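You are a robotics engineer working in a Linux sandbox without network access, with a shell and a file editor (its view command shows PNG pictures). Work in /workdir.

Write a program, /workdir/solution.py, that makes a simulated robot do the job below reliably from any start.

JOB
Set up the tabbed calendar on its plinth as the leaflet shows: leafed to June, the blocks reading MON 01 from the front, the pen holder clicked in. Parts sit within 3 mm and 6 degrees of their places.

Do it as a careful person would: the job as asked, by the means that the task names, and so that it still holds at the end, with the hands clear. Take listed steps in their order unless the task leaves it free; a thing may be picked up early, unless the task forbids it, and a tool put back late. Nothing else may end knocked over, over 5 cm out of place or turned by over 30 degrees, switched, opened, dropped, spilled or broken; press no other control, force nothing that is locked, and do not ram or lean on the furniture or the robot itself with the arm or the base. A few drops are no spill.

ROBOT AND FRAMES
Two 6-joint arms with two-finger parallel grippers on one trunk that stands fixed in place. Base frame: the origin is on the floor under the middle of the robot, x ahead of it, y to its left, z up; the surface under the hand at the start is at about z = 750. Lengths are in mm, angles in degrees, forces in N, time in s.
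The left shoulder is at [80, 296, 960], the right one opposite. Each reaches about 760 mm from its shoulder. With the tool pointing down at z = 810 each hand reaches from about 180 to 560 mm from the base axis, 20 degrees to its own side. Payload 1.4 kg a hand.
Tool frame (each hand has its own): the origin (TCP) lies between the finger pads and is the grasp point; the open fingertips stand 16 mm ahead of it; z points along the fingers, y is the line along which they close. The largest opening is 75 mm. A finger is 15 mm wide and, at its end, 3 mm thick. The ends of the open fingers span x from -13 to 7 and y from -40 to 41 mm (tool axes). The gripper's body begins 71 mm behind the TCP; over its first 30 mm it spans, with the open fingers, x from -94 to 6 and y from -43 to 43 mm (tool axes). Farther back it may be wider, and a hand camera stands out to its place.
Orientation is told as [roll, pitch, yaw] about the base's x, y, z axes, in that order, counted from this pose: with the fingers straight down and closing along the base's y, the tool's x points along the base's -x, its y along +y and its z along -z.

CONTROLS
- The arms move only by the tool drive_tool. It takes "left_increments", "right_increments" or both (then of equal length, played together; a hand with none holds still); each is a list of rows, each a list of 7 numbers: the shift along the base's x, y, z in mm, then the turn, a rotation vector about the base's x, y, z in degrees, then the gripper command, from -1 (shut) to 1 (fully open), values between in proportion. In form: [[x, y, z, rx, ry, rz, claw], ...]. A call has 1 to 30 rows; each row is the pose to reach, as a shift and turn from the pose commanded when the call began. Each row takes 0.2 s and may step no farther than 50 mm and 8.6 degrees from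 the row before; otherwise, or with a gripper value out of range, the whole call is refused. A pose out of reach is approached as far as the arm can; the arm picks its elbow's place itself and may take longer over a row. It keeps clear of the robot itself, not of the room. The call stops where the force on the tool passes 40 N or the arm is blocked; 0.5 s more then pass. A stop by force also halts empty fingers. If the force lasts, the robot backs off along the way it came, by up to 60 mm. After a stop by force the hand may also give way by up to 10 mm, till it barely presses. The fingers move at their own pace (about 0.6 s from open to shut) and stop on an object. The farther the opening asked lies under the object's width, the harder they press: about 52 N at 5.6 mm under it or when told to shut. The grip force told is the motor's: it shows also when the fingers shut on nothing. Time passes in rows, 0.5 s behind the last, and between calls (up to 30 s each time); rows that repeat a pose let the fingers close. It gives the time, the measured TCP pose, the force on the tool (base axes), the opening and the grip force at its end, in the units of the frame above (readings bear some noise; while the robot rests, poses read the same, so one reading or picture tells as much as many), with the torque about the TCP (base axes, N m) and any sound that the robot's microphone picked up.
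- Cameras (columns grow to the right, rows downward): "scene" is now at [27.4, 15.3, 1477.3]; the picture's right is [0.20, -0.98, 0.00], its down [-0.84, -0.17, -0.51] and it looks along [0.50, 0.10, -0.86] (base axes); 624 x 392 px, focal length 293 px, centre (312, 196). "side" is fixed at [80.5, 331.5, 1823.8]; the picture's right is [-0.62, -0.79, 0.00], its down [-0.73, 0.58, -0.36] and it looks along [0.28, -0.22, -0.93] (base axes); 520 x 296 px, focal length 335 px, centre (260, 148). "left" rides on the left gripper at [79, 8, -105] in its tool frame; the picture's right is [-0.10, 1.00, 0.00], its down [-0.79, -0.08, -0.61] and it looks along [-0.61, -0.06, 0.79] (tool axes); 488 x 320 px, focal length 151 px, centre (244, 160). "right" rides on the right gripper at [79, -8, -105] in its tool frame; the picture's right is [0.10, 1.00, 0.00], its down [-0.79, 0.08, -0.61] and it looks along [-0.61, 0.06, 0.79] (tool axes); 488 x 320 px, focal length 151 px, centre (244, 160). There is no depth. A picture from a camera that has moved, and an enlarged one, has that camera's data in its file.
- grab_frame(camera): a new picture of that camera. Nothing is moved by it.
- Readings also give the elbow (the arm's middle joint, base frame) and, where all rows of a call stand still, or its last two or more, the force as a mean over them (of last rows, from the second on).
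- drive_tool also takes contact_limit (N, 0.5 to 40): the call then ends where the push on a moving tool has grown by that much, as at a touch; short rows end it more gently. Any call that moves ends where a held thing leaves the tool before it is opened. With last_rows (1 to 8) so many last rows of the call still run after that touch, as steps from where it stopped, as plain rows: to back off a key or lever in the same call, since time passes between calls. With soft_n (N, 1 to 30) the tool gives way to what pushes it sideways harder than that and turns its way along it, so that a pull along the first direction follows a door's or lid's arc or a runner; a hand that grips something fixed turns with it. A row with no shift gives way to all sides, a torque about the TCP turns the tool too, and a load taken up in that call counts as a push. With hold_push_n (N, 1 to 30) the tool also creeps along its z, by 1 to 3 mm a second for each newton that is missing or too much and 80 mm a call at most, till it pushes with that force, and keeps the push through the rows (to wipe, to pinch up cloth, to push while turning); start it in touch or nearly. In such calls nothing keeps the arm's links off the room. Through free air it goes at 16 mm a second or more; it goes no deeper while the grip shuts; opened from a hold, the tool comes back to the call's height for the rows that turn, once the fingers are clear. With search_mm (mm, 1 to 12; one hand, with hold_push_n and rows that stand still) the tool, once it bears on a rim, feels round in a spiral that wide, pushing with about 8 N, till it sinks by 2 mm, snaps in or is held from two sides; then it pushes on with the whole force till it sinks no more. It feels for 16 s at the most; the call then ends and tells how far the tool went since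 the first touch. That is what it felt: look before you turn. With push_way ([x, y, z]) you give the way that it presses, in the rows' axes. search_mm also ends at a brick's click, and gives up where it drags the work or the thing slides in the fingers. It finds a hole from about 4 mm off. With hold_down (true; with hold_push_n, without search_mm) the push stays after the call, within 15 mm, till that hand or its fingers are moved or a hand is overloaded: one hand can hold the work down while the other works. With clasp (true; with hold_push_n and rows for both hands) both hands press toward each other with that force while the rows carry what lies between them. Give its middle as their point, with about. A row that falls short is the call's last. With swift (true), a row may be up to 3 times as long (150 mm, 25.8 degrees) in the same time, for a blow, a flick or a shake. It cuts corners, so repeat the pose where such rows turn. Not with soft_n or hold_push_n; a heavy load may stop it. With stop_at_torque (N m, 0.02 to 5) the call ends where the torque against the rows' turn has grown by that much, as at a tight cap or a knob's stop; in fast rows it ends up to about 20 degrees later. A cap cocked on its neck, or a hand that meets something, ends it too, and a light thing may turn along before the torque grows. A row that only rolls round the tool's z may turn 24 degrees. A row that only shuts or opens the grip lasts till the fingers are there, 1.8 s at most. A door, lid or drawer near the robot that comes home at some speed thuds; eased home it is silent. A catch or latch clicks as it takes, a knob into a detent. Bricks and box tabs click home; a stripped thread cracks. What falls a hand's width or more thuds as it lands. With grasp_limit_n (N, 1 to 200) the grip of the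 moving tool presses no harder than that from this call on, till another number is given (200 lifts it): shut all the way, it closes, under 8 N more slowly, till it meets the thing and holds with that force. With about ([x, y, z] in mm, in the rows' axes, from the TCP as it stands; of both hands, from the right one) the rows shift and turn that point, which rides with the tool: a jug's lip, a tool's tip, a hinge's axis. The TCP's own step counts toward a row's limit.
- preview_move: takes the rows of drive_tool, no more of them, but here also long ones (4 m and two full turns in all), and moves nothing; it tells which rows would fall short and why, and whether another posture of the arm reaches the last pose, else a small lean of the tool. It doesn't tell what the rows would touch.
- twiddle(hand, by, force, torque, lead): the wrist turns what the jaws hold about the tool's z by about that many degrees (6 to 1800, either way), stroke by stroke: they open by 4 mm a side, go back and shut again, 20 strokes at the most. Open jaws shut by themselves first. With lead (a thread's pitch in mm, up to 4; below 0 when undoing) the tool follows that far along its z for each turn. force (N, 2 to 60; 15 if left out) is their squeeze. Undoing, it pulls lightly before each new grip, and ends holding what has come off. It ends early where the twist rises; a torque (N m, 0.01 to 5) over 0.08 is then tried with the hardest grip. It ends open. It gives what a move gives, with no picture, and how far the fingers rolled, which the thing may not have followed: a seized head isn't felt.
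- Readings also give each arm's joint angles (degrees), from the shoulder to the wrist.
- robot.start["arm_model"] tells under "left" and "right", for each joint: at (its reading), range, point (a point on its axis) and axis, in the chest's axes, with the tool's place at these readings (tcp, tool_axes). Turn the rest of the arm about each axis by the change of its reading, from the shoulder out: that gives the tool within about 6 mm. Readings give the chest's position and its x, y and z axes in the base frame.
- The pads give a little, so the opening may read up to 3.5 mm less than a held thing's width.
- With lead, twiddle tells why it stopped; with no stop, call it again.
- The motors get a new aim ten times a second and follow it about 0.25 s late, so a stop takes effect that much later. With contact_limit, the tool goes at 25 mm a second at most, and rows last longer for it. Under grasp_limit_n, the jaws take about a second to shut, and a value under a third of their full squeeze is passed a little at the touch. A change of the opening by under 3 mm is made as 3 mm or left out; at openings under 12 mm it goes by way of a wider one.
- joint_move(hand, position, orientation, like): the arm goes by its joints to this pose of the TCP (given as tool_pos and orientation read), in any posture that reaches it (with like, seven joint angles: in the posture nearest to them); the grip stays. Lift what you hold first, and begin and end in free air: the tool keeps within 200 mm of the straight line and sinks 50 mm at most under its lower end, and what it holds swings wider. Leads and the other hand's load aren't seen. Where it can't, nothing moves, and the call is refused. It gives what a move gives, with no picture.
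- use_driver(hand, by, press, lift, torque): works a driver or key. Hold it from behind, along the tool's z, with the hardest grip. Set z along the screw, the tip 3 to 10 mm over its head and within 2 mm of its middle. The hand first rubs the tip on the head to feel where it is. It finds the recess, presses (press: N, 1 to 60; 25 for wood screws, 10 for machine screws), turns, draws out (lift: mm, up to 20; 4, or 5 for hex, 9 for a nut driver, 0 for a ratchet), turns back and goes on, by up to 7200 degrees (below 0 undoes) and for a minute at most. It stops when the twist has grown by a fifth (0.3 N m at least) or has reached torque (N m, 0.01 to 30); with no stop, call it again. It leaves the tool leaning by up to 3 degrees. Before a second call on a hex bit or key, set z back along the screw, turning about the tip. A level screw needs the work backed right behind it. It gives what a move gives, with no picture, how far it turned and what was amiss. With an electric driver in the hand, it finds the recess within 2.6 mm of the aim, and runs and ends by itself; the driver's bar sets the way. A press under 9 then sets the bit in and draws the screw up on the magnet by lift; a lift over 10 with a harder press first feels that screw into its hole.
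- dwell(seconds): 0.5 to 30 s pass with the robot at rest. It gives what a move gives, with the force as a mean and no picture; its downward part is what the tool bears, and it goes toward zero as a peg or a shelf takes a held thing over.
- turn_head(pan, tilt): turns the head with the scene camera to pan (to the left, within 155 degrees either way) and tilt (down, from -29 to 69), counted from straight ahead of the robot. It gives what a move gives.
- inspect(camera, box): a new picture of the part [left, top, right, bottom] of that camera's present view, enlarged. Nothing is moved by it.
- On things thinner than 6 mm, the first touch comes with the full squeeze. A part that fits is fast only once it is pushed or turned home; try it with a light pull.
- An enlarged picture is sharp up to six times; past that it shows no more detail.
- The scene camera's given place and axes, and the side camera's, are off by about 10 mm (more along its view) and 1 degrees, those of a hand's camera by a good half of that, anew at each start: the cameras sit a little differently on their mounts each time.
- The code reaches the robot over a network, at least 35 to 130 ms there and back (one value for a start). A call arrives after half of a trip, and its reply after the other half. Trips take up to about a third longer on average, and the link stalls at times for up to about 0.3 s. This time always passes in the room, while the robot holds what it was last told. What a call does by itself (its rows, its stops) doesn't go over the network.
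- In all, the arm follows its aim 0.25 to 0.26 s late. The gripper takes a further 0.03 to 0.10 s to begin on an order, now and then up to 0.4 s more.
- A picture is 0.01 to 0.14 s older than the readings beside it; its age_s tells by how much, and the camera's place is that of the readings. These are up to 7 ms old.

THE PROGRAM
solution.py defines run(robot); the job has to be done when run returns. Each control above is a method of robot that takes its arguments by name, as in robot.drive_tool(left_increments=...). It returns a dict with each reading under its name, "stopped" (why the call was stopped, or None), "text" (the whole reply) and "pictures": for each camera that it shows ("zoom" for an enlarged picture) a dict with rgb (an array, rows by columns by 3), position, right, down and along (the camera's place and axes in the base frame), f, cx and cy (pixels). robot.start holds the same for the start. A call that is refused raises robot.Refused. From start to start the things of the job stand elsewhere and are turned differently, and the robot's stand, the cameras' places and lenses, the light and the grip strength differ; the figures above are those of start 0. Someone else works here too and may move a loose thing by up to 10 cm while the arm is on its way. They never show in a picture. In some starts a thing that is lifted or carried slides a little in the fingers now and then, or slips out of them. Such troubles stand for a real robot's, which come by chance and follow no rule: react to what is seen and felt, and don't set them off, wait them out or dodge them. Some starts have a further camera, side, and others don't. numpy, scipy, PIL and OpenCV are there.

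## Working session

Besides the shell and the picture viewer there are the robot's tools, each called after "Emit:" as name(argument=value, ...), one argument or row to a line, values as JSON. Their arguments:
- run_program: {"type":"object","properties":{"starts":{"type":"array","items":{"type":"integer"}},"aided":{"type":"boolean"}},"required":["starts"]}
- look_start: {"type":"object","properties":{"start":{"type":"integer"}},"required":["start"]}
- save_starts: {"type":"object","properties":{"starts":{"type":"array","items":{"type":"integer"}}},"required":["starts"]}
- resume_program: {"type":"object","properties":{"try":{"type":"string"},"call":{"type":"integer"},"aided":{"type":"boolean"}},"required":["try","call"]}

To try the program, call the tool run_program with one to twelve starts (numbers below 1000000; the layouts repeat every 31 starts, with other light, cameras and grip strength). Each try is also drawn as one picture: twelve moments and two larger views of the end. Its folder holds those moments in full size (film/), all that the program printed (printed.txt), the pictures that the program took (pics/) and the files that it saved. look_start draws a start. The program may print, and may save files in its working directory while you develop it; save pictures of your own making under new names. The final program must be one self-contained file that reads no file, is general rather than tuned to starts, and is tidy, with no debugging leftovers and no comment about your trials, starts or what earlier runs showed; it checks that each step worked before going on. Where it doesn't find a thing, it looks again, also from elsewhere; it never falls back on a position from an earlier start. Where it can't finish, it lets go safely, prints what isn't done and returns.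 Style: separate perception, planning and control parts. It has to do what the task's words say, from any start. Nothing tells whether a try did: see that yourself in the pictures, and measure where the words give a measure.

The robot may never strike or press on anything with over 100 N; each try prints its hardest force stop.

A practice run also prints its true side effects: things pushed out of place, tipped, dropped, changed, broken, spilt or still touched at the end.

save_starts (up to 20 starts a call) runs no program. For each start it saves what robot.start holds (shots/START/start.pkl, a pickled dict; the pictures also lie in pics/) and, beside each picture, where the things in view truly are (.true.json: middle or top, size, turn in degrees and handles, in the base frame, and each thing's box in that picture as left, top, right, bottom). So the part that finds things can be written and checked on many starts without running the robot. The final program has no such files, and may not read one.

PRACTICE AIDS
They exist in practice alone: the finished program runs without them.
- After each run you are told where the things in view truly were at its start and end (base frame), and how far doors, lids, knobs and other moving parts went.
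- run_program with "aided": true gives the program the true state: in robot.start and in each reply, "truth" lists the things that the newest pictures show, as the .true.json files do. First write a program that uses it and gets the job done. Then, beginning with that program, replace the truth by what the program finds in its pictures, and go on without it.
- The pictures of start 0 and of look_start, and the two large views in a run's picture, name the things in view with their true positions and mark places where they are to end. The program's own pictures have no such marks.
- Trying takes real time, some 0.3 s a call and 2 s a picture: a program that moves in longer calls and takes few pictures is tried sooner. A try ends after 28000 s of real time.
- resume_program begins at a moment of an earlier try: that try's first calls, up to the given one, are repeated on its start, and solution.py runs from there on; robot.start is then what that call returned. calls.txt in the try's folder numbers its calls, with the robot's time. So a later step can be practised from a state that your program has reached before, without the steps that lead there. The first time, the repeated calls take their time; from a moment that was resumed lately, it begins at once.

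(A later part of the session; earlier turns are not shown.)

```bash
cd /workdir && cat src/vision.py
```

```text
from geometry import *
# ======================================================================
# Perception, general part: pictures, and fitting models of parts to them
# ======================================================================
PLAIN = np.zeros(3)
LIGHTER = np.ones(3) / np.sqrt(3)
DARKER = -LIGHTER


class View:
    """A picture together with the camera that took it."""

    def __init__(self, picture, camera):
        self.rgb = np.asarray(picture["rgb"], np.float32)[..., :3]
        self.size = np.array(self.rgb.shape[1::-1])
        self.focal = picture["f"]
        self.centre = np.array([picture["cx"], picture["cy"]])
        self.camera = camera
        self.smooth = cv2.GaussianBlur(self.rgb, (0, 0), 0.7)
        self.free = np.ones(self.rgb.shape[:2], np.uint8)

    @property
    def eye(self):
        return self.camera[:3, 3]

    def project(self, points):
        local = (np.asarray(points, float) - self.eye) @ self.camera[:3, :3]
        return local[..., :2] / np.maximum(local[..., 2:], 1.0) * self.focal + self.centre

    def rays(self, pixels):
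        flat = (np.asarray(pixels, float) - self.centre) / self.focal
        return np.concatenate([flat, np.ones_like(flat[..., :1])], -1) @ self.camera[:3, :3].T

    def on_level(self, pixels, height):
        rays = self.rays(pixels)
        return self.eye + rays * (height - self.eye[2]) / np.minimum(rays[..., 2:], -1e-3)

    def scale_at(self, point):
        """Pixels per mm at this point."""
        return self.focal / max((point - self.eye) @ self.camera[:3, 2], 20.0)

    def read(self, image, pixels):
        """The image's values at any array of pixel places."""
        flat = np.clip(pixels, -9, 9999).reshape(-1, 2).astype(np.float32) - 0.5
        padded = np.pad(flat, ((0, 512 - len(flat) % 512), (0, 0))).reshape(-1, 512, 2)
        values = cv2.remap(image, padded, None, cv2.INTER_LINEAR, borderMode=cv2.BORDER_REPLICATE)
        values = values.reshape(-1, *image.shape[2:])[:len(flat)]
        return values.reshape(*pixels.shape[:-1], *image.shape[2:])

    def colours(self, points):
        return self.read(self.smooth, self.project(points))

    def shows(self, pixels, border=2):
        inside = ((pixels > border) & (pixels < self.size - border)).all(-1)
        return inside & (self.read(self.free, pixels) > 0)

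    def hide(self, points, margin=3):
        """Marks the outline of a convex body, cut off just ahead of the lens, as blocking the view."""
        depths = (points - self.eye) @ self.camera[:3, 2] - 12
        ahead, behind = np.flatnonzero(depths > 0), np.flatnonzero(depths <= 0)
        cuts = [(points[j] * depths[i] - points[i] * depths[j]) / (depths[i] - depths[j]) for i in ahead for j in behind]
        if len(ahead):
            hull = cv2.convexHull(self.project([*points[ahead], *cuts]).astype(np.int32))
            cv2.fillConvexPoly(self.free, hull, 0)
            cv2.polylines(self.free, [hull], True, 0, 2 * int(margin) + 1)


class Edges:
    """The edges of a part, in its own frame, cut into short straight pieces.

    A piece shows while the camera lies ahead of both of its two facings. It is looked for as
    a rise of its tint (a colour mix) in the direction of its side, or as any change of colour
    if its tint is PLAIN.
    """

    def __init__(self, piece=10.0):
        self.piece = piece
        self.table = np.zeros((0, 6, 3))
        self.prints = None

    @property
    def ends(self):
        return self.table[:, :2]

    def line(self, a, b, facings, side, tint, trim=0.8):
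        a, b = np.array(a, float), np.array(b, float)
        along = unit(b - a)
        count = max(1, round(length(b - a) / self.piece + 0.01))
        knots = np.linspace(a + trim * along, b - trim * along, count + 1)
        rest = np.tile(np.array([*unit(facings), side, tint], float), (count, 1, 1))
        self.table = np.r_[self.table, np.concatenate([knots[:-1, None], knots[1:, None], rest], 1)]
        return self

    def rim(self, points, normal, inward, tint, trim=0.8):
        """The border of a flat face with this normal."""
            self.line(a, b, (normal, normal), inward, tint, trim)
        return self

    def box(self, low, high, tint, crease=PLAIN):
        """A box, whose outline has this tint; crease is that of a side as against the top."""
        bounds = np.array([low, high], float)
        for axis in range(3):
            i, j = sorted({0, 1, 2} - {axis})
            for side_i, side_j in itertools.product((0, 1), repeat=2):
                ends = bounds.copy()
                ends[:, i], ends[:, j] = bounds[side_i, i], bounds[side_j, j]
                first, second = np.eye(3)[[i, j]] * [[2 * side_i - 1], [2 * side_j - 1]]
                self.line(*ends, (first, -second), -second, tint)
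                self.line(*ends, (-first, second), -first, tint)
                self.line(*ends, (first, second), -second, crease if j == 2 else PLAIN)
        return self

    def ring(self, height, radius, tint, facing=Z, side=-X, count=16):
        """A circle round the z axis; facing and side are given where it crosses the x axis."""
        half = radius * np.tan(np.pi / count)
        for k in range(count):
            rotation = rz(360 * k / count)
            a, b = (rotation @ [radius * np.cos(np.pi / count) ** 0.3, y, height] for y in (-half, half))
            self.line(a, b, [rotation @ facing] * 2, rotation @ side, tint, trim=0)
        return self

    def tube(self, low, high, radius, tint):
        """The outline of a cylinder round the z axis."""
        for angle, way in itertools.product(range(0, 360, 15), (12, -12)):
            a, b = (rz(angle) @ [radius, 0, z] for z in (low, high))
            self.line(a, b, (rz(angle + way) @ X, -rz(angle - way) @ X), -rz(angle) @ X, tint)
        return self

    def add(self, other, frame):
        table = other.table.copy()
        table[:, :5] = table[:, :5] @ frame[:3, :3].T
        table[:, :2] += frame[:3, 3]
        self.table = np.r_[self.table, table]
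        return self

    def above(self, frame, height):
        """The pieces that lie above this height when the part has this pose."""
        edges = Edges(self.piece)
        edges.table = self.table[transform(frame, self.ends.mean(1))[:, 2] > height]
        return edges

    def seen_from(self, eye):
        """The ends, sides and tints of the pieces that show from this place."""
        facing = (self.table[:, 2:4] * unit(eye - self.ends.mean(1))[:, None]).sum(-1)
        shown = self.table[facing.min(1) > 0]
        return shown[:, :2], shown[:, 4], shown[:, 5]


def edge_pieces(view, model, frame):
    """Where the model's visible pieces lie: ends in space and in the picture, normals, tints."""
    ends, sides, tints = model.seen_from(transform(inverse(frame), view.eye))
    ends, sides = transform(frame, ends), sides @ frame[:3, :3].T
    pixels = view.project(ends)
    along = pixels[:, 1] - pixels[:, 0]
    normals = unit(along[:, ::-1] * [1, -1])
    toward = view.project(ends.mean(1) + sides) - view.project(ends.mean(1))
    normals *= np.where((normals * toward).sum(-1) < 0, -1, 1)[:, None]
    keep = view.shows(pixels).all(1) & (np.linalg.norm(along, axis=-1) > 1.5)
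    return ends[keep], pixels[keep], normals[keep], tints[keep]


def edge_strength(rise, level, tints):
    """How much like the wanted edge each colour step is, for its brightness."""
    tinted = np.abs(tints).sum(-1) > 0
    strength = np.where(tinted, np.maximum((rise * tints).sum(-1), 0), np.linalg.norm(rise, axis=-1))
    return strength, strength / (level + 25)


def find_edges(view, model, frame, reach):
    """For each visible piece, the edge found within reach (mm) to its sides.

    Gives the pieces' middles, the pixels found, the edges' normals and their clearness (0 to 1).
    """
    ends, pixels, normals, tints = edge_pieces(view, model, frame)
    middles = ends.mean(1)
    if not len(ends):
        return middles, pixels[:, 0], normals, np.zeros(0)
    depth = np.maximum((middles - view.eye) @ view.camera[:3, 2], 20)
    span = np.clip(reach * view.focal / depth, 2.0, 70.0)
    steps = np.arange(-int(span.max()) - 3, int(span.max()) + 3.1, 0.5)
    share = np.linspace(0.08, 0.92, 6)[None, :, None]
    base = pixels[:, :1] * (1 - share) + pixels[:, 1:] * share
    probes = base[:, :, None] + steps[:, None] * normals[:, None, None]
    profile = view.read(view.smooth, probes).mean(1)
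    rise = profile[:, 4:] - profile[:, :-4]
    steps = steps[2:-2]
    strength, contrast = edge_strength(rise, profile[:, 2:-2].mean(-1), tints[:, None])
    peaks = np.zeros_like(strength, bool)
    peaks[:, 1:-1] = (strength[:, 1:-1] >= strength[:, :-2]) & (strength[:, 1:-1] > strength[:, 2:])
    peaks &= (np.abs(steps) <= span[:, None]) & view.shows(probes[:, 2, 2:-2])
    clear = contrast / (contrast + 0.15) * peaks
    best = np.clip((clear * np.exp(-0.7 * (steps / span[:, None]) ** 2)).argmax(1), 1, len(steps) - 2)
    rows = np.arange(len(best))
    before, at, after = (strength[rows, best + k] for k in (-1, 0, 1))
    fraction = np.clip(0.5 * (after - before) / np.maximum(2 * at - before - after, 1e-6), -0.5, 0.5)
    found = view.project(middles) + (steps[best] + 0.5 * fraction)[:, None] * normals
    return middles, found, normals, np.clip((clear[rows, best] - 0.15) / 0.4, 0, 1)


def flat_pictures(view, squares, half):
    """The squares (frames, z outward) as seen from straight above, a pixel to a mm."""
    grid = np.arange(-half - 0.25, half + 0.3, 0.5)
    flat = np.stack(np.meshgrid(grid, grid), -1)
    points = np.einsum("nij,yxj->nyxi", squares[:, :3, :2], flat) + squares[:, None, None, :3, 3]
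    fine = view.colours(points)
    return [cv2.GaussianBlur(cv2.resize(each, None, fx=0.5, fy=0.5, interpolation=cv2.INTER_AREA), (0, 0), 0.6)
            for each in fine]


def peak_of(scores):
    """The place of the highest score, counted from the middle, or None if it lies on the border."""
    row, column = np.unravel_index(scores.argmax(), scores.shape)
    if not (0 < row < len(scores) - 1 and 0 < column < len(scores) - 1):
        return None
    lines = np.array([scores[row, column - 1:column + 2], scores[row - 1:row + 2, column]])
    fraction = 0.5 * (lines @ [-1, 0, 1]) / np.maximum(lines @ [-1, 2, -1], 1e-6)
    return np.array([column, row]) + fraction - (len(scores) - 1) / 2


class Prints:
    """Small pictures of what is printed on a part, each with its square's frame in the part's frame."""

    HALF = 9

    def __init__(self, squares, patterns):
        self.squares, self.patterns = np.array(squares), patterns

    def __getitem__(self, span):
        return Prints(self.squares[span], self.patterns[span])

    def matches(self, view, frame, reach):
        """For each square in view: its number, the pixel where it was found, its likeness, and how squarely it shows."""
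        squares = frame @ self.squares
        corners = np.array([transform(square, box_corners([-self.HALF, -self.HALF, 0], [self.HALF, self.HALF, 0]))
                            for square in squares])
        facing = (unit(view.eye - squares[:, :3, 3]) * squares[:, :3, 2]).sum(-1)
        shown = np.flatnonzero((facing > 0.1) & view.shows(view.project(corners)).all(1))
        for k, picture in zip(shown, flat_pictures(view, squares[shown], self.HALF + int(reach) + 2)):
            scores = cv2.matchTemplate(picture, self.patterns[k], cv2.TM_CCOEFF_NORMED)
            peak = peak_of(scores)
            place = transform(squares[k], [0, 0, 0] if peak is None else [*peak, 0])
            yield k, view.project(place), 0.0 if peak is None else float(scores.max()), facing[k]


def find_prints(view, prints, frame, reach):
    """As find_edges, with each square as two edges: one across the picture, one down it."""
    found = list(prints.matches(view, frame, reach)) * 2
    middles = transform(frame, prints.squares[[each[0] for each in found], :3, 3])
    likeness = np.array([each[2] for each in found])
    return (middles, np.array([each[1] for each in found]).reshape(-1, 2),
            np.repeat(np.eye(2), len(found) // 2, 0), np.clip((likeness - 0.45) / 0.3, 0, 1))


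class Fit:
    """A fitted pose, the share and the number of pieces that lie on edges, and its spread."""

    def __init__(self, frame, support, count, spread):
        self.frame, self.support, self.count, self.spread = frame, support, count, spread


def fit_pose(sources, guess, doubt, reaches, start):
    """Moves a part from its guessed pose onto what is found of it. A source is a view and a model.

    doubt tells how far the guess may be off: three shifts and three turns, in the outer axes.
    """
    prior = np.diag(1 / np.square(np.asarray(doubt, float)))
    frame = start
    normal, support, count = prior, 0.0, 0
    for reach in reaches:
        found = [(find_prints if isinstance(model, Prints) else find_edges)(view, model, frame, reach)
                 for view, model in sources]
        local = [transform(inverse(frame), each[0]) for each in found]
        for _ in range(4):
            normal, pull, near = prior.copy(), prior @ difference(guess, frame), []
            for (view, _), points, (_, pixels, normals, clear) in zip(sources, local, found):
                points = transform(frame, points)
                depth = np.maximum((points - view.eye) @ view.camera[:3, 2], 20)
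                at = view.project(points)
                lean = -((at - view.centre) * normals).sum(-1, keepdims=True) / view.focal
                slope = np.c_[normals, lean] @ view.camera[:3, :3].T * (view.focal / depth)[:, None]
                slope = np.c_[slope, np.radians(np.cross(points - frame[:3, 3], slope))]
                miss = ((pixels - at) * normals).sum(-1)
                noise = np.hypot(0.5, 0.15 * view.focal / depth)
                width = np.maximum(noise, 0.3 * reach * view.focal / depth)
                weight = clear / (1 + (miss / width) ** 2) ** 2 / noise ** 2
                normal += slope.T @ (slope * weight[:, None])
                pull += slope.T @ (miss * weight)
                near.append((np.abs(miss) < 1.6 * noise) * np.minimum(2 * clear, 1))
            frame = nudged(frame, np.linalg.solve(normal, pull))
        near = np.concatenate(near)
        support, count = (float(near.mean()) if len(near) else 0.0), int(near.sum())
    return Fit(frame, support, count, np.sqrt(np.diag(np.linalg.inv(normal))))


def rank_poses(view, model, frames, blur):
    """A score for each of many similar poses: how well the model's edges lie on edges there."""
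    frames = np.asarray(frames)
    ends, sides, tints = model.seen_from(transform(inverse(frames[0]), view.eye))
    if not len(ends):
        return np.zeros(len(frames))
    sigma = float(np.clip(blur * view.scale_at(transform(frames[0], ends.mean((0, 1)))), 0.7, 25))
    image = cv2.GaussianBlur(view.rgb, (0, 0), sigma)
    middles = ends.mean(1)
    points = np.concatenate([middles, middles + unit(ends[:, 1] - ends[:, 0]), middles + sides])
    pixels = view.project(points @ frames[:, :3, :3].transpose(0, 2, 1) + frames[:, None, :3, 3])
    centres, ahead, aside = np.split(pixels, 3, axis=1)
    normals = unit((ahead - centres)[..., ::-1] * [1, -1])
    normals *= np.sign((normals * (aside - centres)).sum(-1, keepdims=True))
    inner, outer = (view.read(image, centres + side * 1.3 * sigma * normals) for side in (1, -1))
    _, contrast = edge_strength(inner - outer, (inner + outer).mean(-1) / 2, tints)
    return np.where(view.shows(centres), contrast / (contrast + 0.2), 0.15).mean(1)


def search_pose(view, model, guess, doubt, size, seed):
    """Narrows a cloud of poses round the guess down on those that suit the picture best."""
    chance = np.random.default_rng(seed)
    doubt = np.asarray(doubt, float)
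    mean, spread = np.zeros(6), np.eye(6)
    lever = np.repeat([1.0, np.radians(size)], 3) * doubt
    for _ in range(8):
        draws = chance.multivariate_normal(mean, spread, 300)
        draws[0] = mean
        frames = np.tile(guess, (len(draws), 1, 1))
        frames[:, :3, :3] = turn(draws[:, 3:] * doubt[3:]) @ guess[:3, :3]
        frames[:, :3, 3] += draws[:, :3] * doubt[:3]
        across = np.linalg.eigvalsh(spread * np.outer(lever, lever))[-2]
        blur = np.clip(0.4 * np.sqrt(across), 0.02 * size, 0.08 * size + 1)
        scores = rank_poses(view, model, frames, blur) - 0.001 * (draws ** 2).sum(1)
        best = draws[np.argsort(-scores)[:20]]
        mean, spread = best[:10].mean(0), 0.85 * np.cov(best.T) + 0.15 * spread
    return nudged(guess, mean * doubt)


def sweep_poses(view, model, guess, reach, yaws):
    """For each of these turns about the vertical, the best pose within reach (mm) of the guess; the best first."""
    steps = np.linspace(-reach, reach, 11)
    ranked = []
    for yaw in yaws:
        frames = [pose(rz(yaw) @ guess[:3, :3], place_of(guess) + [x, y, 0]) for x in steps for y in steps]
        scores = rank_poses(view, model, frames, 0.11 * reach)
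        ranked.append((scores.max(), frames[scores.argmax()]))
    return [frame for _, frame in sorted(ranked, key=lambda each: -each[0])]


def locate(view, model, guess, doubt, enough=0.7):
    """The model's pose in one picture; searches widely if the nearest fit is not good enough."""
    def worth(fit):
        return fit.count * fit.support - 0.5 * np.square(difference(fit.frame, guess) / doubt).sum()

    def refined(start):
        if model.prints is None:
            return max((fit_pose([(view, model)], guess, doubt, reaches, start) for reaches in ((4, 2.5, 1.5, 1), (1.5, 1.5, 1))), key=worth)
        start = fit_pose([(view, model.prints)], guess, doubt, (18, 12, 6, 3), start).frame
        return fit_pose([(view, model), (view, model.prints)], guess, doubt, (2, 1.5, 1), start)

    best = refined(guess)
    for seed in range(4):
        if best.support >= enough + 0.1 * (seed == 0):
            break
        best = max(best, refined(search_pose(view, model, guess, doubt, length(model.ends.std((0, 1))), seed)), key=worth)
    return best


def tones_of(colours, white):
    """Redness, blueness and brightness, as logarithms and as against this white."""
    logs = np.log((colours + 1) / white)
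    return np.stack([logs[..., 0] - logs[..., 1], logs[..., 2] - logs[..., 1], logs.mean(-1)], -1)


class Patch:
    """A level rectangle of one tone by which a thing can be told, in the thing's frame."""

    STEP, PRINT = 3.0, 7
    GRID = np.stack(np.meshgrid(np.arange(120, 820, STEP), np.arange(-700, 800, STEP), [0], indexing="ij"), -1)[:, :, 0]

    def __init__(self, middle, size, tone, leeway):
        self.middle, self.size, self.tone, self.leeway = (np.array(each, float) for each in (middle, size, tone, leeway))

    def likeness(self, view, points, white):
        misfit = (tones_of(view.colours(points), white) - self.tone) / self.leeway
        likeness = np.float32(np.exp(-0.5 * np.square(misfit).sum(-1)) * view.shows(view.project(points)))
        return cv2.morphologyEx(likeness, cv2.MORPH_CLOSE, np.ones((self.PRINT, self.PRINT)))

    def kernel(self, yaw):
        """Weights that add up the patch and take off a band round it."""
        steps = np.arange(-(half := int(length(self.size) / 2 / self.STEP) + 6), half + 1) * self.STEP
        local = np.stack(np.meshgrid(steps, steps, indexing="ij"), -1) @ rz(yaw)[:2, :2]
        beyond = (np.abs(local) - self.size / 2).max(-1)
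        inner, band = beyond < 0, (beyond > 2) & (beyond < 14)
        return np.float32(inner / inner.sum() - 0.7 * band / band.sum())

    def spots(self, view, height, white, count, allowed=lambda points: True):
        """The likeliest poses of the patch, to half a turn, if its thing stands at this height where it is allowed."""
        points = self.GRID + (height + self.middle[2]) * Z
        likeness = self.likeness(view, points, white)
        yaws = np.arange(0, 180, np.clip(900 / self.size[0], 3, 30))
        scores = np.array([cv2.filter2D(likeness, -1, self.kernel(yaw), borderType=cv2.BORDER_CONSTANT) for yaw in yaws])
        best = scores.max(0) * allowed(points)
        for _ in range(count):
            at = np.unravel_index(best.argmax(), best.shape)
            if best[at] < 0.04:
                return
            yield pose(rz(yaws[scores[:, at[0], at[1]].argmax()]), points[at])
            best[np.linalg.norm(points - points[at], axis=-1) < max(0.8 * self.size[1], 24)] = 0
```

```bash
cd /workdir && cat src/room.py src/cell.py
```

```text
from eyes import *
# ======================================================================
# Planning: what stands in the way, and routes round it
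# ======================================================================
FINGER_SECTIONS = ((15, -10, 3), (6, -18, 4), (-3, -25, 6), (-14, -32, 8), (-25, -39, 12),
                   (-36, -47, 17), (-48, -62, 22))


def surface_balls(low, high, spacing):
    """Points on the faces of a box, as balls without a radius."""
    low, high = np.array(low, float), np.array(high, float)
    axes = [np.linspace(a, b, int(np.ceil((b - a) / spacing)) + 1) for a, b in zip(low, high)]
    points = np.array(list(itertools.product(*axes)))
    points = points[((points == low) | (points == high)).any(1)]
    return np.c_[points, np.zeros(len(points))]


def rod_balls(a, b, radius, count):
    return np.c_[np.linspace(a, b, count), np.full(count, radius)]


def moved_balls(frame, balls):
    return np.c_[transform(frame, balls[:, :3]), balls[:, 3]]


def gap_between(some, others):
    return (cdist(some[:, :3], others[:, :3]) - some[:, 3:] - others[:, 3]).min()


FINGER_BALLS = np.concatenate([surface_balls([low, 0, z], [5, thick, z], 14) for z, low, thick in FINGER_SECTIONS])
PALM_BALLS = np.r_[surface_balls([-94, -43, -101], [6, 43, -60], 15),
                   rod_balls([-44, 0, -110], [-44, 0, -190], 31, 5)]


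class Room:
    """Named groups of boxes that an arm has to keep clear of."""

    def __init__(self):
        self.groups = {}

    def add(self, name, frame, *boxes):
        self.groups.setdefault(name, []).extend(
            (frame @ offset(*np.add(low, high) / 2), np.subtract(high, low) / 2) for low, high in boxes)

    def put(self, name, frame, *boxes):
        self.remove(name)
        self.add(name, frame, *boxes)

    def remove(self, *names):
        for name in names:
            self.groups.pop(name, None)

    def gaps(self, balls, ignore=()):
        """For each group, how near these balls (x, y, z, radius) come to it."""
        gaps = {}
        for name, boxes in self.groups.items():
            for frame, half in boxes if name not in ignore else ():
                beyond = np.abs((balls[:, :3] - frame[:3, 3]) @ frame[:3, :3]) - half
                apart = np.sqrt(np.square(np.maximum(beyond, 0)).sum(1)) + np.minimum(beyond.max(1), 0)
                gaps[name] = min(gaps.get(name, np.inf), (apart - balls[:, 3]).min())
        return gaps


TRUNK = Room()
TRUNK.put("robot", np.eye(4), ([-200, -433, 791], [188, 433, 855]), ([-100, -50, 0], [50, 50, 1600]),
          ([7, 247, 850], [113, 353, 1003]), ([7, -353, 850], [113, -247, 1003]))


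class Pilot:
    """Plans one arm's moves so that it, and what it holds, keep clear of the room and the other arm."""

    def __init__(self, hand, camera, room):
        self.hand, self.camera, self.room = hand, camera, room
        self.other = None
        self.load = np.zeros((0, 4))
        self.chance = np.random.default_rng(0)

    def tool_balls(self, opening):
        eye = place_of(self.camera.mount)
        finger = FINGER_BALLS + [0, opening / 2, 0, 0]
        return np.r_[self.load, finger, finger * [1, -1, 1, 1], PALM_BALLS,
                     rod_balls([-15, 0, -125], eye, 9, 8), [[*eye, 19]] * 3]

    def arm_balls(self, joints):
        """The tool's pose, and balls that cover the arm down to its wrist."""
        tool, points, axes = self.hand.chain.links(joints + self.hand.offsets[:6])
        elbow, wrist, heel = points[2], points[3], transform(tool, [-44, 0, -166])
        outward = unit(points[4] - heel)
        balls = np.r_[rod_balls(points[1], elbow, 45, 5), rod_balls(elbow, wrist, 44, 7),
                      rod_balls(wrist, wrist + 70 * outward, 36, 3), rod_balls(heel, heel + 72 * outward, 34, 4)]
        shift = self.hand.offsets[6:]
        return shifted(tool, shift), balls + [*shift, 0]

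    def gaps(self, joints, opening=None, ignore=()):
        tool, arm = self.arm_balls(joints)
        fingers = self.tool_balls(self.hand.opening if opening is None else opening)
        balls = np.r_[moved_balls(tool, fingers), arm[5:]]
        gaps = self.room.gaps(balls, ignore)
        gaps.update(TRUNK.gaps(moved_balls(self.hand.chain.forward(joints) @ inverse(tool), balls)))
        gaps["upper arm"] = gap_between(arm[:5], balls[:len(fingers)]) - 8
        if "other arm" not in ignore:
            gaps["other arm"] = gap_between(self.other.balls(), balls[::-3]) - 10
        return gaps

    def balls(self):
        """A rough cover of the whole arm as it stands."""
        tool, arm = self.arm_balls(self.hand.joints)
        return np.r_[arm, moved_balls(tool, self.tool_balls(self.hand.opening)[::-4])]

    def clearance(self, joints, opening=None, ignore=()):
        return min(self.gaps(joints, opening, ignore).values())

    def merit(self, poses, opening=None, ignore=(), spare=12.0, gap=15.0):
        """How well the arm can take these poses: 1 with all the joint range and room asked for, under 0 if not."""
        joints, worst = None, 1.0
        for goal in poses:
            joints = self.hand.joints_for(goal, joints)
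            if joints is None:
                return -9.0
            worst = min(worst, (self.hand.chain.room(joints) - 3) / spare,
                        (self.clearance(joints, opening, ignore) - 2) / gap)
            if worst < 0:
                break
        return worst

    def best(self, options, poses_of=lambda goal: [goal], **terms):
        """The first of the options with full merit, else the one with the most; None if none will do."""
        chosen, most = None, 0.0
        for option in options:
            merit = self.merit(poses_of(option), **terms)
            if merit > most:
                chosen, most = option, merit
            if most >= 1:
                break
        return chosen

    def viewpoint(self, target, eyes):
        """A free pose with the camera at one of these places, and the target just clear of the fingers."""
        options = []
        for eye in eyes:
            cameras = [pose(axes_from(target - eye, 0.01 * X - Z) @ rz(roll) @ rx(-26), eye) for roll in range(0, 360, 15)]
            options += sorted((camera @ inverse(self.camera.mount) for camera in cameras), key=self.hand.room_at)[:-7:-1]
        return self.best(options, spare=15, gap=28)

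    def stretch_is_clear(self, start, end, needs, ignore):
        """Whether a straight joint move keeps a gap that grows from what is needed at its ends."""
        count = int(np.abs(end - start).max() / 3) + 2
        for share in sorted(np.linspace(0, 1, count + 1)[1:-1], key=lambda each: abs(each - 0.5)):
            need = min(needs[0] + 2 * share * count, needs[1] + 2 * (1 - share) * count, 22)
            if self.clearance(start + (end - start) * share, ignore=ignore) < need:
                return False
        return True

    def route(self, goal, ignore=()):
        """Joint angles to pass through on a free way to this pose, or None."""
        start = self.hand.joints
        end = self.hand.joints_for(goal, start)
        if end is None:
            return None
        first, last = (min(self.clearance(joints, ignore=ignore), 22) - 4 for joints in (start, end))
        if self.stretch_is_clear(start, end, (first, last), ignore):
            return [end]
        for stops in self.detours(start, end):
            knots, needs = [start, *stops, end], [first] + [22] * len(stops) + [last]
            if all(self.clearance(stop, ignore=ignore) > 22 for stop in stops) \
                    and all(self.stretch_is_clear(*knots[k:k + 2], needs[k:k + 2], ignore) for k in range(len(stops) + 1)):
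                return knots[1:]
        return None

    def detours(self, start, end):
        """Lists of stops between two postures, the shorter ways first."""
        chain = self.hand.chain
        for size in np.linspace(0.2, 1.2, 11):
            for count in (1, 2) * 12:
                stops = []
                for share in [self.chance.uniform(0.1, 1)] if count == 1 else [0.1, self.chance.uniform(0.85, 1)]:
                    joints = start + (end - start) * share
                    tool = chain.forward(joints)
                    away = size * (self.chance.normal([-50, 0, 140], 60) - 60 * tool[:3, 2])
                    stops.append(chain.within_range(chain.solve(shifted(tool, away), joints)[0], 6))
                yield stops

    def go(self, goal, pace=1.0, ignore=()):
        """Takes the hand to this pose through free air. Tells whether it got there."""
        stops = None if goal is None else self.route(goal, ignore)
        return stops is not None and self.hand.follow(self.hand.path_over(stops, pace))
from plans import *
# ======================================================================
# Control: the robot at its desk
# ======================================================================


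class Trouble(Exception):
    """A step did not work."""


def need(condition, what):
    if not condition:
        raise Trouble(what)


class Arm(Pilot):
    """A hand with its camera and its planner."""

    def __init__(self, link, name, room):
        hand = Hand(link, name)
        super().__init__(hand, HandCamera(hand), room)
        self.name, self.side = name, 1 if name == "left" else -1
        self.rest = pose(TOOL_DOWN, [250, self.side * 490, 1010])
        self.calibrated, self.width = False, 0.0

    def park(self):
        """Takes the hand out of the head's view; what it carries keeps its attitude."""
        if len(self.load):
            places = itertools.product((400, 340, 460), self.side * np.array([420, 340, 260]), (1020, 980))
            return self.go(self.best(pose(self.hand.pose, place) for place in places), pace=0.6)
        return self.parked or self.go(self.rest)

    @property
    def parked(self):
        return length(difference(self.rest, self.hand.pose)) < 25

    def sight(self, model, guess, least, slack=0.0, hidden=()):
        """As Camera.sight, for a part that may have moved by slack (mm)."""
        doubt = self.hand.doubt_at(place_of(guess)) + slack * np.array([1, 1, 0.3, 0.1, 0.1, 0.4])
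        return self.camera.sight(model, guess, doubt, least, hidden)

    def close_in(self, grip, before, within=1.0):
        """Comes to rest exactly on the pose before a grip, then goes straight on to the grip."""
        hand = self.hand
        need(hand.glide(before, pace=0.6), f"the {self.name} hand was held up")
        hand.settle(before, within=np.multiply(within, FINE), tries=4)
        need(hand.glide(grip, pace=0.3), f"the {self.name} hand was held up")
        hand.settle(grip, within=np.multiply(1.5 * within, FINE), tries=2)

    def holds(self, width, leeway=2.5):
        return abs(self.hand.opening - width) < leeway

    def carry(self, balls):
        self.load, self.width = balls, self.hand.opening

    @property
    def carries(self):
        """Whether what the hand took is still between its fingers."""
        return len(self.load) > 0 and self.holds(self.width)

    def back_off(self):
        """Frees a hand that carries nothing from whatever it touches."""
        hand = self.hand
        if not self.carries and not self.parked:
            self.let_go(hand.opening + 14 if hand.claw == -1 and hand.opening > 1.5 else hand.opening)
        self.load = self.load if self.carries else self.load[:0]

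    def put_down(self, spots):
        """Lets go of the load just over the spot where it can be brought lowest."""
        for height, spot in itertools.product(range(10, 260, 10), spots):
            goal = pose(self.hand.pose, spot + height * Z)
            if self.merit([goal], spare=1, gap=1) > 0 and self.go(goal, pace=0.5):
                return self.let_go(self.hand.opening + 25)

    def let_go(self, opening, back=50.0):
        self.hand.relax()
        self.hand.open_to(opening)
        self.load = self.load[:0]
        self.hand.glide(self.hand.pose @ offset(z=-back), pace=0.5)

    def telling_pose(self, target):
        """Of some free poses that show the target, the one that tells most about the joints' offsets."""
        options = []
        for _ in range(60):
            yaw, pitch, roll = self.chance.uniform([-15, 10, -85], [85, 55, 85]) * [-self.side, -1, 1]
            goal = self.camera.aimed(rz(yaw) @ ry(pitch) @ rz(roll) @ TOOL_DOWN, target, self.chance.uniform(260, 320))
            if self.merit([goal], spare=14, gap=55) >= 1:
                spread = self.hand.spread_at(self.hand.joints_for(goal), place_of(goal))
                travel = np.abs(self.hand.joints_for(goal) - self.hand.joints).max()
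                options.append((np.linalg.slogdet(spread)[1] - travel / 250, goal))
        return max(options, key=lambda option: option[0])[1] if options else None

    def calibrate(self, plinth, hidden=()):
        """Learns the camera's mount and the joints' offsets by looking at the plinth from several sides."""
        self.hand.forget_offsets()
        measured, looks = self.camera.measure_mount(), 0
        for _ in range(10):
            goal = self.telling_pose(place_of(plinth))
            if goal is not None and self.go(goal):
                measured = measured or self.camera.measure_mount()
                seen = self.sight(EDGES["plinth"], plinth, 0.65, hidden=hidden)
                if measured and seen is not None:
                    self.hand.learn_offsets(seen, plinth)
                    looks += 1
            if looks == 5:
                break
        need(looks >= 3, f"the {self.name} hand could not see the plinth")
```

```bash
cd /workdir && cat src/arms.py; cat dev/wrap.py; cat dev/lab3.py; cat sm py
```

```text
from parts import *
# ======================================================================
# Control: kinematics, and a hand that makes up for friction and offsets
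# ======================================================================
ROW_MM, ROW_DEGREES = 44.0, 7.6
FULL_OPENING = 75.0
FINE = (0.7, 0.7, 1.0, 1.0, 1.0, 0.7)


class Chain:
    """The kinematics of one arm."""

    MOVING = [0, 1, 3, 4, 5, 6]
    STRAIGHT_ELBOW = 26.0

    def __init__(self, model, chest):
        self.rest = np.array(model["at"])[self.MOVING]
        self.low, self.high = np.array(model["range"])[self.MOVING].T
        self.points = transform(chest, np.array(model["point"])[self.MOVING])
        self.axes = unit(np.array(model["axis"])[self.MOVING] @ chest[:3, :3].T)
        self.tool = chest @ pose(nearest_rotation(np.array(model["tool_axes"]).T), model["tcp"])
        self.skews = np.cross(np.eye(3), self.axes[:, None])
        self.squares = self.skews @ self.skews

    def links(self, joints):
        """The tool's pose, and a point on each joint's axis with that axis."""
        angles = np.radians(joints - self.rest)[:, None, None]
        turns = np.eye(3) + np.sin(angles) * self.skews + (1 - np.cos(angles)) * self.squares
        rotation, shift, points, axes = np.eye(3), np.zeros(3), np.zeros((6, 3)), np.zeros((6, 3))
        for k in range(6):
            points[k], axes[k] = rotation @ self.points[k] + shift, rotation @ self.axes[k]
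            rotation = rotation @ turns[k]
            shift = points[k] - rotation @ self.points[k]
        return pose(rotation, shift) @ self.tool, points, axes

    def forward(self, joints):
        return self.links(joints)[0]

    def jacobian(self, joints, point):
        """How a point that rides on the tool shifts and turns for a degree of each joint."""
        _, points, axes = self.links(joints)
        return np.r_[np.radians(np.cross(axes, point - points)).T, axes.T]

    def solve(self, goal, seed):
        """The joint angles nearest to this pose, and by how many mm they miss it."""
        joints = np.array(seed, float)
        for _ in range(30):
            tool, points, axes = self.links(joints)
            miss = difference(goal, tool) * [1, 1, 1, 3, 3, 3]
            if length(miss) < 0.02:
                break
            slope = np.r_[np.radians(np.cross(axes, tool[:3, 3] - points)).T, 3 * axes.T]
            step = np.linalg.solve(slope.T @ slope + 0.02 * np.eye(6), slope.T @ miss)
            moved = np.clip(joints + step * min(1, 25 / np.abs(step).max()), self.low, self.high)
            if length(moved - joints) < 0.002:
                break
            joints = moved
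        return joints, length(miss)

    def room(self, joints):
        """Degrees to the nearest end of a joint's range, or to an elbow too straight to be steered well."""
        return float(min(*(joints - self.low), *(self.high - joints), joints[2] - self.STRAIGHT_ELBOW))

    def within_range(self, joints, spare):
        low = np.where(np.arange(6) == 2, self.STRAIGHT_ELBOW, self.low)
        return np.clip(joints, low + spare, self.high - spare)

    def telling_part(self, joints, change):
        """A change of the joints without the part that hardly moves the tool."""
        slope = self.jacobian(joints, place_of(self.forward(joints))) * np.repeat([1, 4], 3)[:, None]
        return np.linalg.solve(slope.T @ slope + 2 * np.eye(6), slope.T @ slope @ change)


class Link:
    """The robot, its newest readings, and all that it has heard."""

    def __init__(self, robot):
        self.robot = robot
        self.readings, self.sounds = dict(robot.start), ""

    def call(self, control, **arguments):
        reply = getattr(self.robot, control)(**arguments)
        self.readings.update(reply)
        self.sounds += str(reply.get("heard", ""))
        return reply

    def picture(self, camera, box=None):
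        if box is None:
            return self.call("grab_frame", camera=camera)["pictures"][camera]
        return self.call("inspect", camera=camera, box=[int(edge) for edge in box])["pictures"]["zoom"]


class Hand:
    """One arm. Poses are true ones: the motors' readings corrected by the offsets learnt so far."""

    DEAD_BAND = np.array([0.33, 0.75, 0.6, 0.45, 0.45, 0.55])
    RIPPLE = np.array([0.07, 0.15, 0.15, 0.14, 0.14, 0.15])
    STIFFNESS = np.array([80.0, 80, 80, 10, 10, 10])
    POSE_NOISE = np.array([1.5, 1.5, 1.5, 0.3, 0.3, 0.3])
    OFFSET_DOUBT = np.array([1.2, 0.7, 0.8, 3.5, 2.5, 3.5, 18, 14, 8])

    def __init__(self, link, name):
        self.link, self.name = link, name
        readings = link.readings
        chest = pose(nearest_rotation(np.array(readings["chest axes"]).T), readings["chest position"])
        self.chain = Chain(readings["arm_model"][name], chest)
        self.aim = self.motor_pose()
        self.claw = float(np.clip(2 * self.opening / FULL_OPENING - 1, -1, 1))
        self.leads = np.array([-self.DEAD_BAND, self.DEAD_BAND])
        self.forget_offsets()
        self.halted = None

    def forget_offsets(self):
        self.offsets, self.offset_spread = np.zeros(9), np.diag(self.OFFSET_DOUBT ** 2)

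    def reading(self, key):
        return np.array(self.link.readings[f"{self.name}_{key}"], float)

    @property
    def opening(self):
        return float(self.reading("gripper_width"))

    def motor_pose(self):
        rotation = Rotation.from_euler("xyz", self.reading("orientation"), degrees=True).as_matrix()
        return pose(rotation @ TOOL_DOWN, self.reading("tool_pos"))

    @property
    def joints(self):
        return self.chain.solve(self.motor_pose(), self.reading("joint angles")[Chain.MOVING])[0]

    def pose_at(self, joints):
        return shifted(self.chain.forward(joints + self.offsets[:6]), self.offsets[6:])

    @property
    def pose(self):
        return self.pose_at(self.joints)

    def joints_for(self, goal, seed=None):
        """The motor angles for a true pose, or None if it is out of reach."""
        goal = shifted(goal, -self.offsets[6:])
        for start in (seed, self.chain.rest):
            if start is not None:
                joints, miss = self.chain.solve(goal, start)
                if miss < 0.5:
                    return joints - self.offsets[:6]
        return None

    def room_at(self, goal):
        joints = self.joints_for(goal)
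        return -90.0 if joints is None else self.chain.room(joints)

    def offset_slope(self, joints, point):
        return np.c_[self.chain.jacobian(joints, point - self.offsets[6:]), np.eye(6, 3)]

    def spread_at(self, joints, point):
        """The covariance of the pose of a point that rides on the tool."""
        slope = self.offset_slope(joints, point)
        return slope @ self.offset_spread @ slope.T + np.diag(np.square(self.POSE_NOISE))

    def doubt_at(self, point):
        """How far off a thing at this point may seem to the hand: three shifts and three turns."""
        return np.sqrt(np.diag(self.spread_at(self.joints, point))) + np.repeat([2.5, 0.7], 3)

    def learn_offsets(self, seen, known):
        """Corrects the offsets from the pose at which a part with a known pose was seen."""
        joints, tool = self.joints, self.pose
        slope = self.offset_slope(joints, place_of(tool))
        gain = self.offset_spread @ slope.T @ np.linalg.inv(self.spread_at(joints, place_of(tool)))
        self.offsets += gain @ difference(known @ inverse(seen) @ tool, tool)
        self.offset_spread -= gain @ slope @ self.offset_spread

    def send(self, aims, **options):
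        """Drives the motors through these poses. Tells whether the last one was commanded."""
        rows, self.halted = [], None
        for aim in aims:
            before = rows[-1] if rows else self.aim
            step = difference(aim, before)
            count = int(max(length(step[:3]) / 49, length(step[3:]) / 8.4)) + 1
            rows += [nudged(before, step * (k + 1) / count) for k in range(count)]
        for first in range(0, len(rows), 18):
            part = rows[first:first + 18]
            increments = [[*map(float, difference(row, self.aim)), self.claw] for row in part]
            reply = self.link.call("drive_tool", **{f"{self.name}_increments": increments}, **options)
            self.halted = reply["stopped"] or next((key for key in reply if "out of reach" in key), None)
            self.aim = self.motor_pose() if self.halted else part[-1]
            if self.halted and not reply["stopped"]:
                self.stay()
            if self.halted:
                return False
        return True

    def stay(self):
        """Makes the measured pose the commanded one, which is not known once a row has fallen short."""
        with contextlib.suppress(self.link.robot.Refused):
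            self.link.call("joint_move", hand=self.name, position=self.reading("tool_pos").tolist(),
                           orientation=self.reading("orientation").tolist(), like=self.reading("joint angles").tolist())

    def follow(self, path, learn=True, **options):
        """Takes the joints along a path, each commanded ahead by the lead that its friction needs."""
        at, aims = self.joints, []
        for joints in path:
            way = np.clip((joints - at) / 0.08, -1, 1)
            lead = self.leads.mean(0) + way * (self.leads[1] - self.leads[0]) / 2
            aims.append(self.chain.forward(np.clip(joints + lead, self.chain.low + 0.3, self.chain.high - 0.3)))
            at = joints
        done = self.send(aims, **options)
        if done and learn:
            miss = np.clip(self.chain.telling_part(at, at - self.joints) * np.abs(way), -4, 4)
            own = np.clip(miss, -0.3, 0.3)
            self.leads += miss - own + 0.2 * own
            self.leads[(way > 0).astype(int), np.arange(6)] += 0.35 * own
            half = np.clip((self.leads[1] - self.leads[0]) / 2, 0.5 * self.DEAD_BAND, 1.8 * self.DEAD_BAND)
            self.leads = self.leads.mean(0) + [-half, half]
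        return done

    def path_through(self, poses, pace=1.0):
        """Joint angles along straight lines through these poses, or None if one is out of reach."""
        path, before = [self.joints], self.pose
        for goal in poses:
            step = difference(goal, before)
            count = int(max(length(step[:3]) / ROW_MM, length(step[3:]) / ROW_DEGREES) / pace) + 1
            for k in range(count):
                path.append(self.joints_for(nudged(before, step * (k + 1) / count), path[-1]))
                if path[-1] is None:
                    return None
            before = goal
        return path[1:]

    def path_over(self, stops, pace=1.0):
        """Joint angles along straight lines in joint space, eased at the ends of each."""
        path = [self.joints]
        for end in stops:
            start = path[-1]
            knots = [self.chain.forward(joints) for joints in np.linspace(start, end, 9)]
            steps = np.array([difference(b, a) for a, b in zip(knots, knots[1:])])
            rows = 8 * max(np.linalg.norm(steps[:, :3], axis=1).max() / ROW_MM,
                           np.linalg.norm(steps[:, 3:], axis=1).max() / ROW_DEGREES) / pace
            speeds = np.r_[0.5, np.ones(int(rows)), 0.5]
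            path += [start + (end - start) * share for share in np.cumsum(speeds) / speeds.sum()]
        return path[1:]

    def glide(self, *poses, pace=1.0, **options):
        path = self.path_through(poses, pace)
        return path is not None and self.follow(path, **options)

    def swing(self, goal, pace=1.0, **options):
        end = self.joints_for(goal, self.joints)
        return end is not None and self.follow(self.path_over([end], pace), **options)

    def settle(self, goal, point=None, within=FINE, tries=7):
        """Brings a point of the tool frame to its place, moving only the joints that help.

        within gives the error to put up with: three shifts and three turns, in the base axes.
        """
        carried = offset(*(FINGERTIP if point is None else point))
        weights = 1 / np.array(within, float)
        for attempt in range(tries + 1):
            joints = self.joints
            at = self.pose_at(joints) @ carried
            miss = difference(goal @ carried, at) * weights
            if np.abs(miss).max() < 1 or attempt == tries:
                break
            if np.abs(miss).max() > 8:
                moved = self.glide(goal, pace=0.4)
            else:
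                slope = self.chain.jacobian(joints, place_of(at) - self.offsets[6:]) * weights[:, None]
                moved = self.follow([joints + self.steadiest_step(slope, miss)])
            if not moved:
                return False
        return bool(np.abs(miss).max() < 2)

    def steadiest_step(self, slope, miss):
        """The joint step that leaves the least error, given that each joint moved adds its ripple."""
        ripple = (slope ** 2).sum(0) * self.RIPPLE ** 2
        options = []
        for used in list(itertools.product((0.0, 1.0), repeat=6))[1:]:
            part = slope * used
            step = np.linalg.solve(part.T @ part + 0.01 * np.eye(6), part.T @ miss)
            options.append((length(miss - part @ step) ** 2 + ripple @ used, step))
        return min(options, key=lambda option: option[0])[1]

    def lean(self, shift, rows=1):
        """Commands the hand that much farther, so that it presses on what it touches."""
        return self.send([shifted(self.aim, np.multiply(shift, (k + 1) / rows)) for k in range(rows)])

    def creep(self, goal, way, reach):
        """Takes the fingertips along way, through this pose and without overshooting, as far as reach. Gives how far they came."""
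        def short(frame):
            return reach - way @ transform(frame, FINGERTIP)

        self.glide(shifted(goal, (short(goal) - 2.5) * way), pace=0.1, learn=False)
        for _ in range(8):
            if short(self.pose) < 0.3 or not self.lean(min(0.7 * short(self.pose), 1.5) * way):
                break
        return reach - short(self.pose)

    def press(self, goal, force, rows=1):
        """Takes each joint past a pose by as much as it gives under this force (N) on the TCP."""
        joints = self.joints_for(goal, self.joints)
        if joints is None:
            return False
        slope = self.chain.jacobian(joints, place_of(self.chain.forward(joints)))[:3]
        give = np.degrees(np.degrees(slope.T @ force) / 1000 / self.STIFFNESS)
        return self.follow(np.linspace(self.joints, joints + give, rows + 1)[1:], learn=False)

    def relax(self):
        """Commands the hand to where it is, so that it does not spring away when it lets go."""
        self.leads = np.array([-self.DEAD_BAND, self.DEAD_BAND])
        return self.send([self.motor_pose()])

    def open_to(self, opening, **options):
        self.claw = float(np.clip(2 * opening / FULL_OPENING - 1, -1, 1))
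        return self.send([self.aim], **options)
import sys; sys.path.insert(0,'/workdir/dev')
from lab3 import *
import sys; sys.path.insert(0,'/workdir/src'); sys.path.insert(0,'/workdir/dev')
import pickle,os,time,traceback
import job as _job,cell as _cell,eyes as _eyes,vision as _vision,arms as _arms
from job import *
np.set_printoptions(precision=1,suppress=True,linewidth=200)
LOG=open('log.txt','a') if '/runs/' in os.getcwd() else sys.stdout
def log(*a,**k): print(*a,file=LOG,flush=True,**k)
def truth(link,name,k=0):
    t=[t for t in link.readings.get('truth',[]) if t['name']==name]
    return t[k] if len(t)>k else None
def tr(link,*names):
    for t in link.readings.get('truth',[]):
        if any(n in t['name'] for n in names): log('   T',t['name'],t['centre'],t.get('yaw',''),t.get('tilt',''),t.get('now',''))
def draw(view,pairs,scale=1.5):
    im=cv2.resize(view.rgb.astype(np.uint8)[:,:,::-1],None,fx=scale,fy=scale,interpolation=cv2.INTER_CUBIC)
    for model,T in pairs:
        _,px,_,_=edge_pieces(view,model,T)
        for a,b in px: cv2.line(im,tuple(((a*scale-.5)*16).astype(int)),tuple(((b*scale-.5)*16).astype(int)),(0,255,0),1,cv2.LINE_AA,4)
    return im
_n=[0]
def snap(view,*pairs,tag='',**more):
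    _n[0]+=1;cv2.imwrite(f'dbg_{_n[0]:03d}_{tag}.png',draw(view,pairs))
    pickle.dump(dict(rgb=view.rgb.astype(np.uint8),f=view.focal,cx=view.centre[0],cy=view.centre[1],camera=view.camera,free=view.free,**more),open(f'view_{_n[0]:03d}.pkl','wb'))
def load_view(path):
    d=pickle.load(open(path,'rb'));v=View(d,d['camera']);v.free=d['free'];return v,d
_locate=_vision.locate
def traced(view,model,guess,doubt,*a,**k):
    fit=_locate(view,model,guess,doubt,*a,**k);f=sys._getframe(1);who=f.f_code.co_name
    while who in('sight','locate_block'): f=f.f_back;who=f.f_code.co_name
    if 'name' in f.f_locals: who+='_'+str(f.f_locals['name'])
    snap(view,(model,fit.frame),tag=who,guess=guess,frame=fit.frame,doubt=doubt)
    log(f' [{_n[0]}]',who,round(fit.support,2),fit.count,difference(fit.frame,guess),'sp',fit.spread[:3]);return fit
if '/runs/' in os.getcwd():
    for m in list(sys.modules.values()):
        if getattr(m,'locate',None) is _locate: m.locate=traced
    _send=Hand.send
    def send(s,aims,**o):
        r=_send(s,aims,**o)
        if s.halted: log('  HALT',s.name,s.halted,s.link.readings.get(s.halted,''),s.joints)
        return r
    Hand.send=send
def save(j,name):
    r=j.link.robot;j.link.robot=None;j.link.readings.pop('pictures',None);pickle.dump(j,open(name+'.pkl','wb'));j.link.robot=r
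def load(robot,path):
    j=pickle.load(open(path,'rb'));j.link.robot=robot;j.link.readings.update(robot.start);return j
if '/runs/' in os.getcwd():
    TRACE=open('trace.txt','a');_call=Link.call
    def call(s,control,**a):
        r=_call(s,control,**a)
        if control not in('inspect','grab_frame'):
            h='left' if 'left_increments' in a else 'right';R=s.readings;f=sys._getframe(1);names=[]
            while f and len(names)<6:
                if f.f_code.co_name not in('send','follow','run','<module>'): names.append(f.f_code.co_name)
                if f.f_code.co_name=='run': break
                f=f.f_back
            print(s.robot._n-1,R['clock'],h[0],len(a.get(h+'_increments',[])),'/'.join(names[:3][::-1]),R[h+'_tool_pos'],R[h+'_orientation'],'w',R[h+'_gripper_width'],R[h+'_grip_force'],'F',R[h+'_force'],r.get('stopped') or '',r.get('heard',''),*[f'{k}:{r[k]}' for k in r if k not in s.robot.start and k not in('stopped','text','pictures','truth','heard') and 'allow' not in k and 'mean' not in k],file=TRACE,flush=True)
        return r
    Link.call=call
    _settle=Hand.settle
    def settle(s,goal,point=None,*a,**k):
        r=_settle(s,goal,point,*a,**k);c=offset(*(FINGERTIP if point is None else point));print('   settled',r,difference(goal@c,s.pose@c),file=TRACE,flush=True);return r
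    Hand.settle=settle
if '/runs/' in os.getcwd():
    JL=open('joints.txt','a');_send2=Hand.send
    def send2(s,aims,**o):
        q0=s.joints;r=_send2(s,aims,**o);q=s.joints;a=s.chain.solve(s.aim,q)[0];b=s.chain.solve(aims[-2],q)[0] if len(aims)>1 else q0
        print(s.link.robot._n-1,int(s.name=='left'),len(aims),int(r),round(s.opening,1),*np.r_[q0,q,a,b,s.leads.ravel()].round(3),file=JL,flush=True);return r
    Hand.send=send2

TRUE={'tabbed calendar':(-17.6,11.3,82.8),'weekday block':place_of(SEATS['weekday']),'pen holder':place_of(SEATS['holder'])+[0,0,28],'desk pen':place_of(SEATS['pen'])+[0,0,67]}
def true_state(j):
    T=j.link.readings.get('truth',[]);p=[t for t in T if t['name']=='calendar plinth'];out=[]
    if not p: return ''
    P=pose(rz(p[0]['yaw']),np.array(p[0]['centre'])+[0,0,9])
    for t in T:
        if t['name'] in TRUE or t['name']=='date cube':
            c=transform(inverse(P),t['centre']);d=min((c-g for g in([TRUE[t['name']]] if t['name'] in TRUE else[place_of(SEATS[k]) for k in('white','red')])),key=length)
            if length(d)<40: out.append(f"{t['name'].split()[-1][:4]}{d} {wrap(t['yaw']-p[0]['yaw']):.0f}/{t.get('tilt',0):.0f}")
    return ' '.join(out)
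if '/runs/' in os.getcwd():
    _ach=Job.achieve;_k=[0]
    def nm(f): return f.__name__ if hasattr(f,'__name__') else f.func.__name__+'_'+f.args[0]
    def ach(j,is_done,attempt,tries):
        def w(f,check):
            def g():
                try: r=f()
                except Trouble as e:
                    log('## TROUBLE',nm(f),e,'call',j.link.robot._n-1,'t',j.link.readings['clock'],[round(a.hand.opening,1) for a in j.arms])
                    for a in j.arms:
                        if not a.parked: snap(a.camera.look(),tag='trouble_'+a.name)
                    snap(j.survey.head.look(),tag='trouble_head',truth=j.link.readings.get('truth'));raise
                k=f.args[0] if hasattr(f,'args') else 'calendar' if 'plinth'==j.layout.bases.get('calendar') else None
                m=difference(j.layout.on_plinth(k),SEATS.get(k,STANDING)) if check and k else ''
                if check and k=='calendar': m=f"{-calendar_miss(j.layout.on_plinth(k))} m{j.survey.month}"
                log('##',nm(f),r,m,'call',j.link.robot._n-1,'t',j.link.readings['clock'],true_state(j) if check else '')
                if check: save(j,f'state_{j.link.robot._n-1}')
                return r
            return g
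        return _ach(j,w(is_done,1),w(attempt,0),tries)
    Job.achieve=ach
def resume(robot,path):
    j=load(robot,path);undone=j.do();j.withdraw();print(undone);return j
def true_of(j,name):
    T=j.link.readings.get('truth',[]);p=[t for t in T if t['name']=='calendar plinth']
    key={'weekday':'weekday block','holder':'pen holder','pen':'desk pen'}.get(name,'date cube')
    if not p: return None
    P=pose(rz(p[0]['yaw']),np.array(p[0]['centre'])+[0,0,9]);c=[(transform(inverse(P),t['centre']),t) for t in T if t['name']==key]
    if not c: return None
    c,t=min(c,key=lambda e:length((e[0]-place_of(SEATS[name]))[:2]));return c,wrap(t['yaw']-p[0]['yaw']),t.get('tilt',0)
if '/runs/' in os.getcwd():
    _bring=Job.bring
    def bring(j,move,near):
        base=_bring(j,move,near);t=true_of(j,move.name)
        if t and move.base=='plinth':
            b=inverse(base)@move.arm.hand.pose@inverse(j.grip);mid={'holder':28,'pen':67}.get(move.name,0)
            log('## hover',move.name,move.arm.name,'true-believed',t[0]-transform(b,[0,0,mid]),'tilt',t[2],round(tilt_of(b)),'toolz',(inverse(base)@move.arm.hand.pose)[:3,2],'grip',difference(j.grip,move.grip),'call',j.link.robot._n-1)
            j.base_seen=base;save(j,f'hover_{j.link.robot._n-1}')
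        return base
    Job.bring=bring
    _press=Hand.press
    def press(s,goal,force,rows=1):
        r=_press(s,goal,force,rows);j=sys._getframe(1).f_locals.get('self');t=isinstance(j,Job) and true_of(j,j.move.name)
        if t: print('   pressed',np.array(force),'off goal',difference(s.pose,goal),'true',t[0]-place_of(SEATS[j.move.name]),t[1:],file=TRACE,flush=True)
        return r
    Hand.press=press
if '/runs/' in os.getcwd():
    _touch=Job.touch_plinth
    def touch_plinth(j,move,near):
        base=_touch(j,move,near);t=true_of(j,move.name)
        if t: log('## touched true-believed',t[0]-transform(inverse(base)@move.arm.hand.pose@inverse(j.grip),[0,0,28]),'shift',place_of(base)-place_of(j.base_seen),'call',j.link.robot._n-1)
        return base
    Job.touch_plinth=touch_plinth
#!/bin/bash
# sm RUN : short summary of the checks and attempts
for r in "$@"; do d=$(ls -d /workdir/runs/$r*); for x in $d; do echo "== $(basename $x)"; grep -E '^##|HALT' $x/log.txt | awk '/^## (is_ready|get_ready|plinth_faces_front True|calendar_stands False|turn_leaf|seat_.* None|shows_june False)/{next} /is_seated.*False \[ *-?[0-9][0-9][0-9]/{next} {print}' | sed -E 's/ +/ /g; s/^## //; s/\[ /[/g' | awk '{ if ($1 ~ /is_seated/ && !last) {sub(/ t [0-9.]+ .*/,"")} print }' | cut -c1-170; grep '^## ' $x/log.txt | grep -E 'cale\[' | tail -1 | sed -E 's/.* t [0-9.]+ /END /; s/ +/ /g; s/\[ /[/g'; done; done
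#!/bin/bash
rm -f /tmp/a.png
PYTHONPATH=$PYTHONPATH:/workdir/dev:/workdir/src exec python3 "$@"
```

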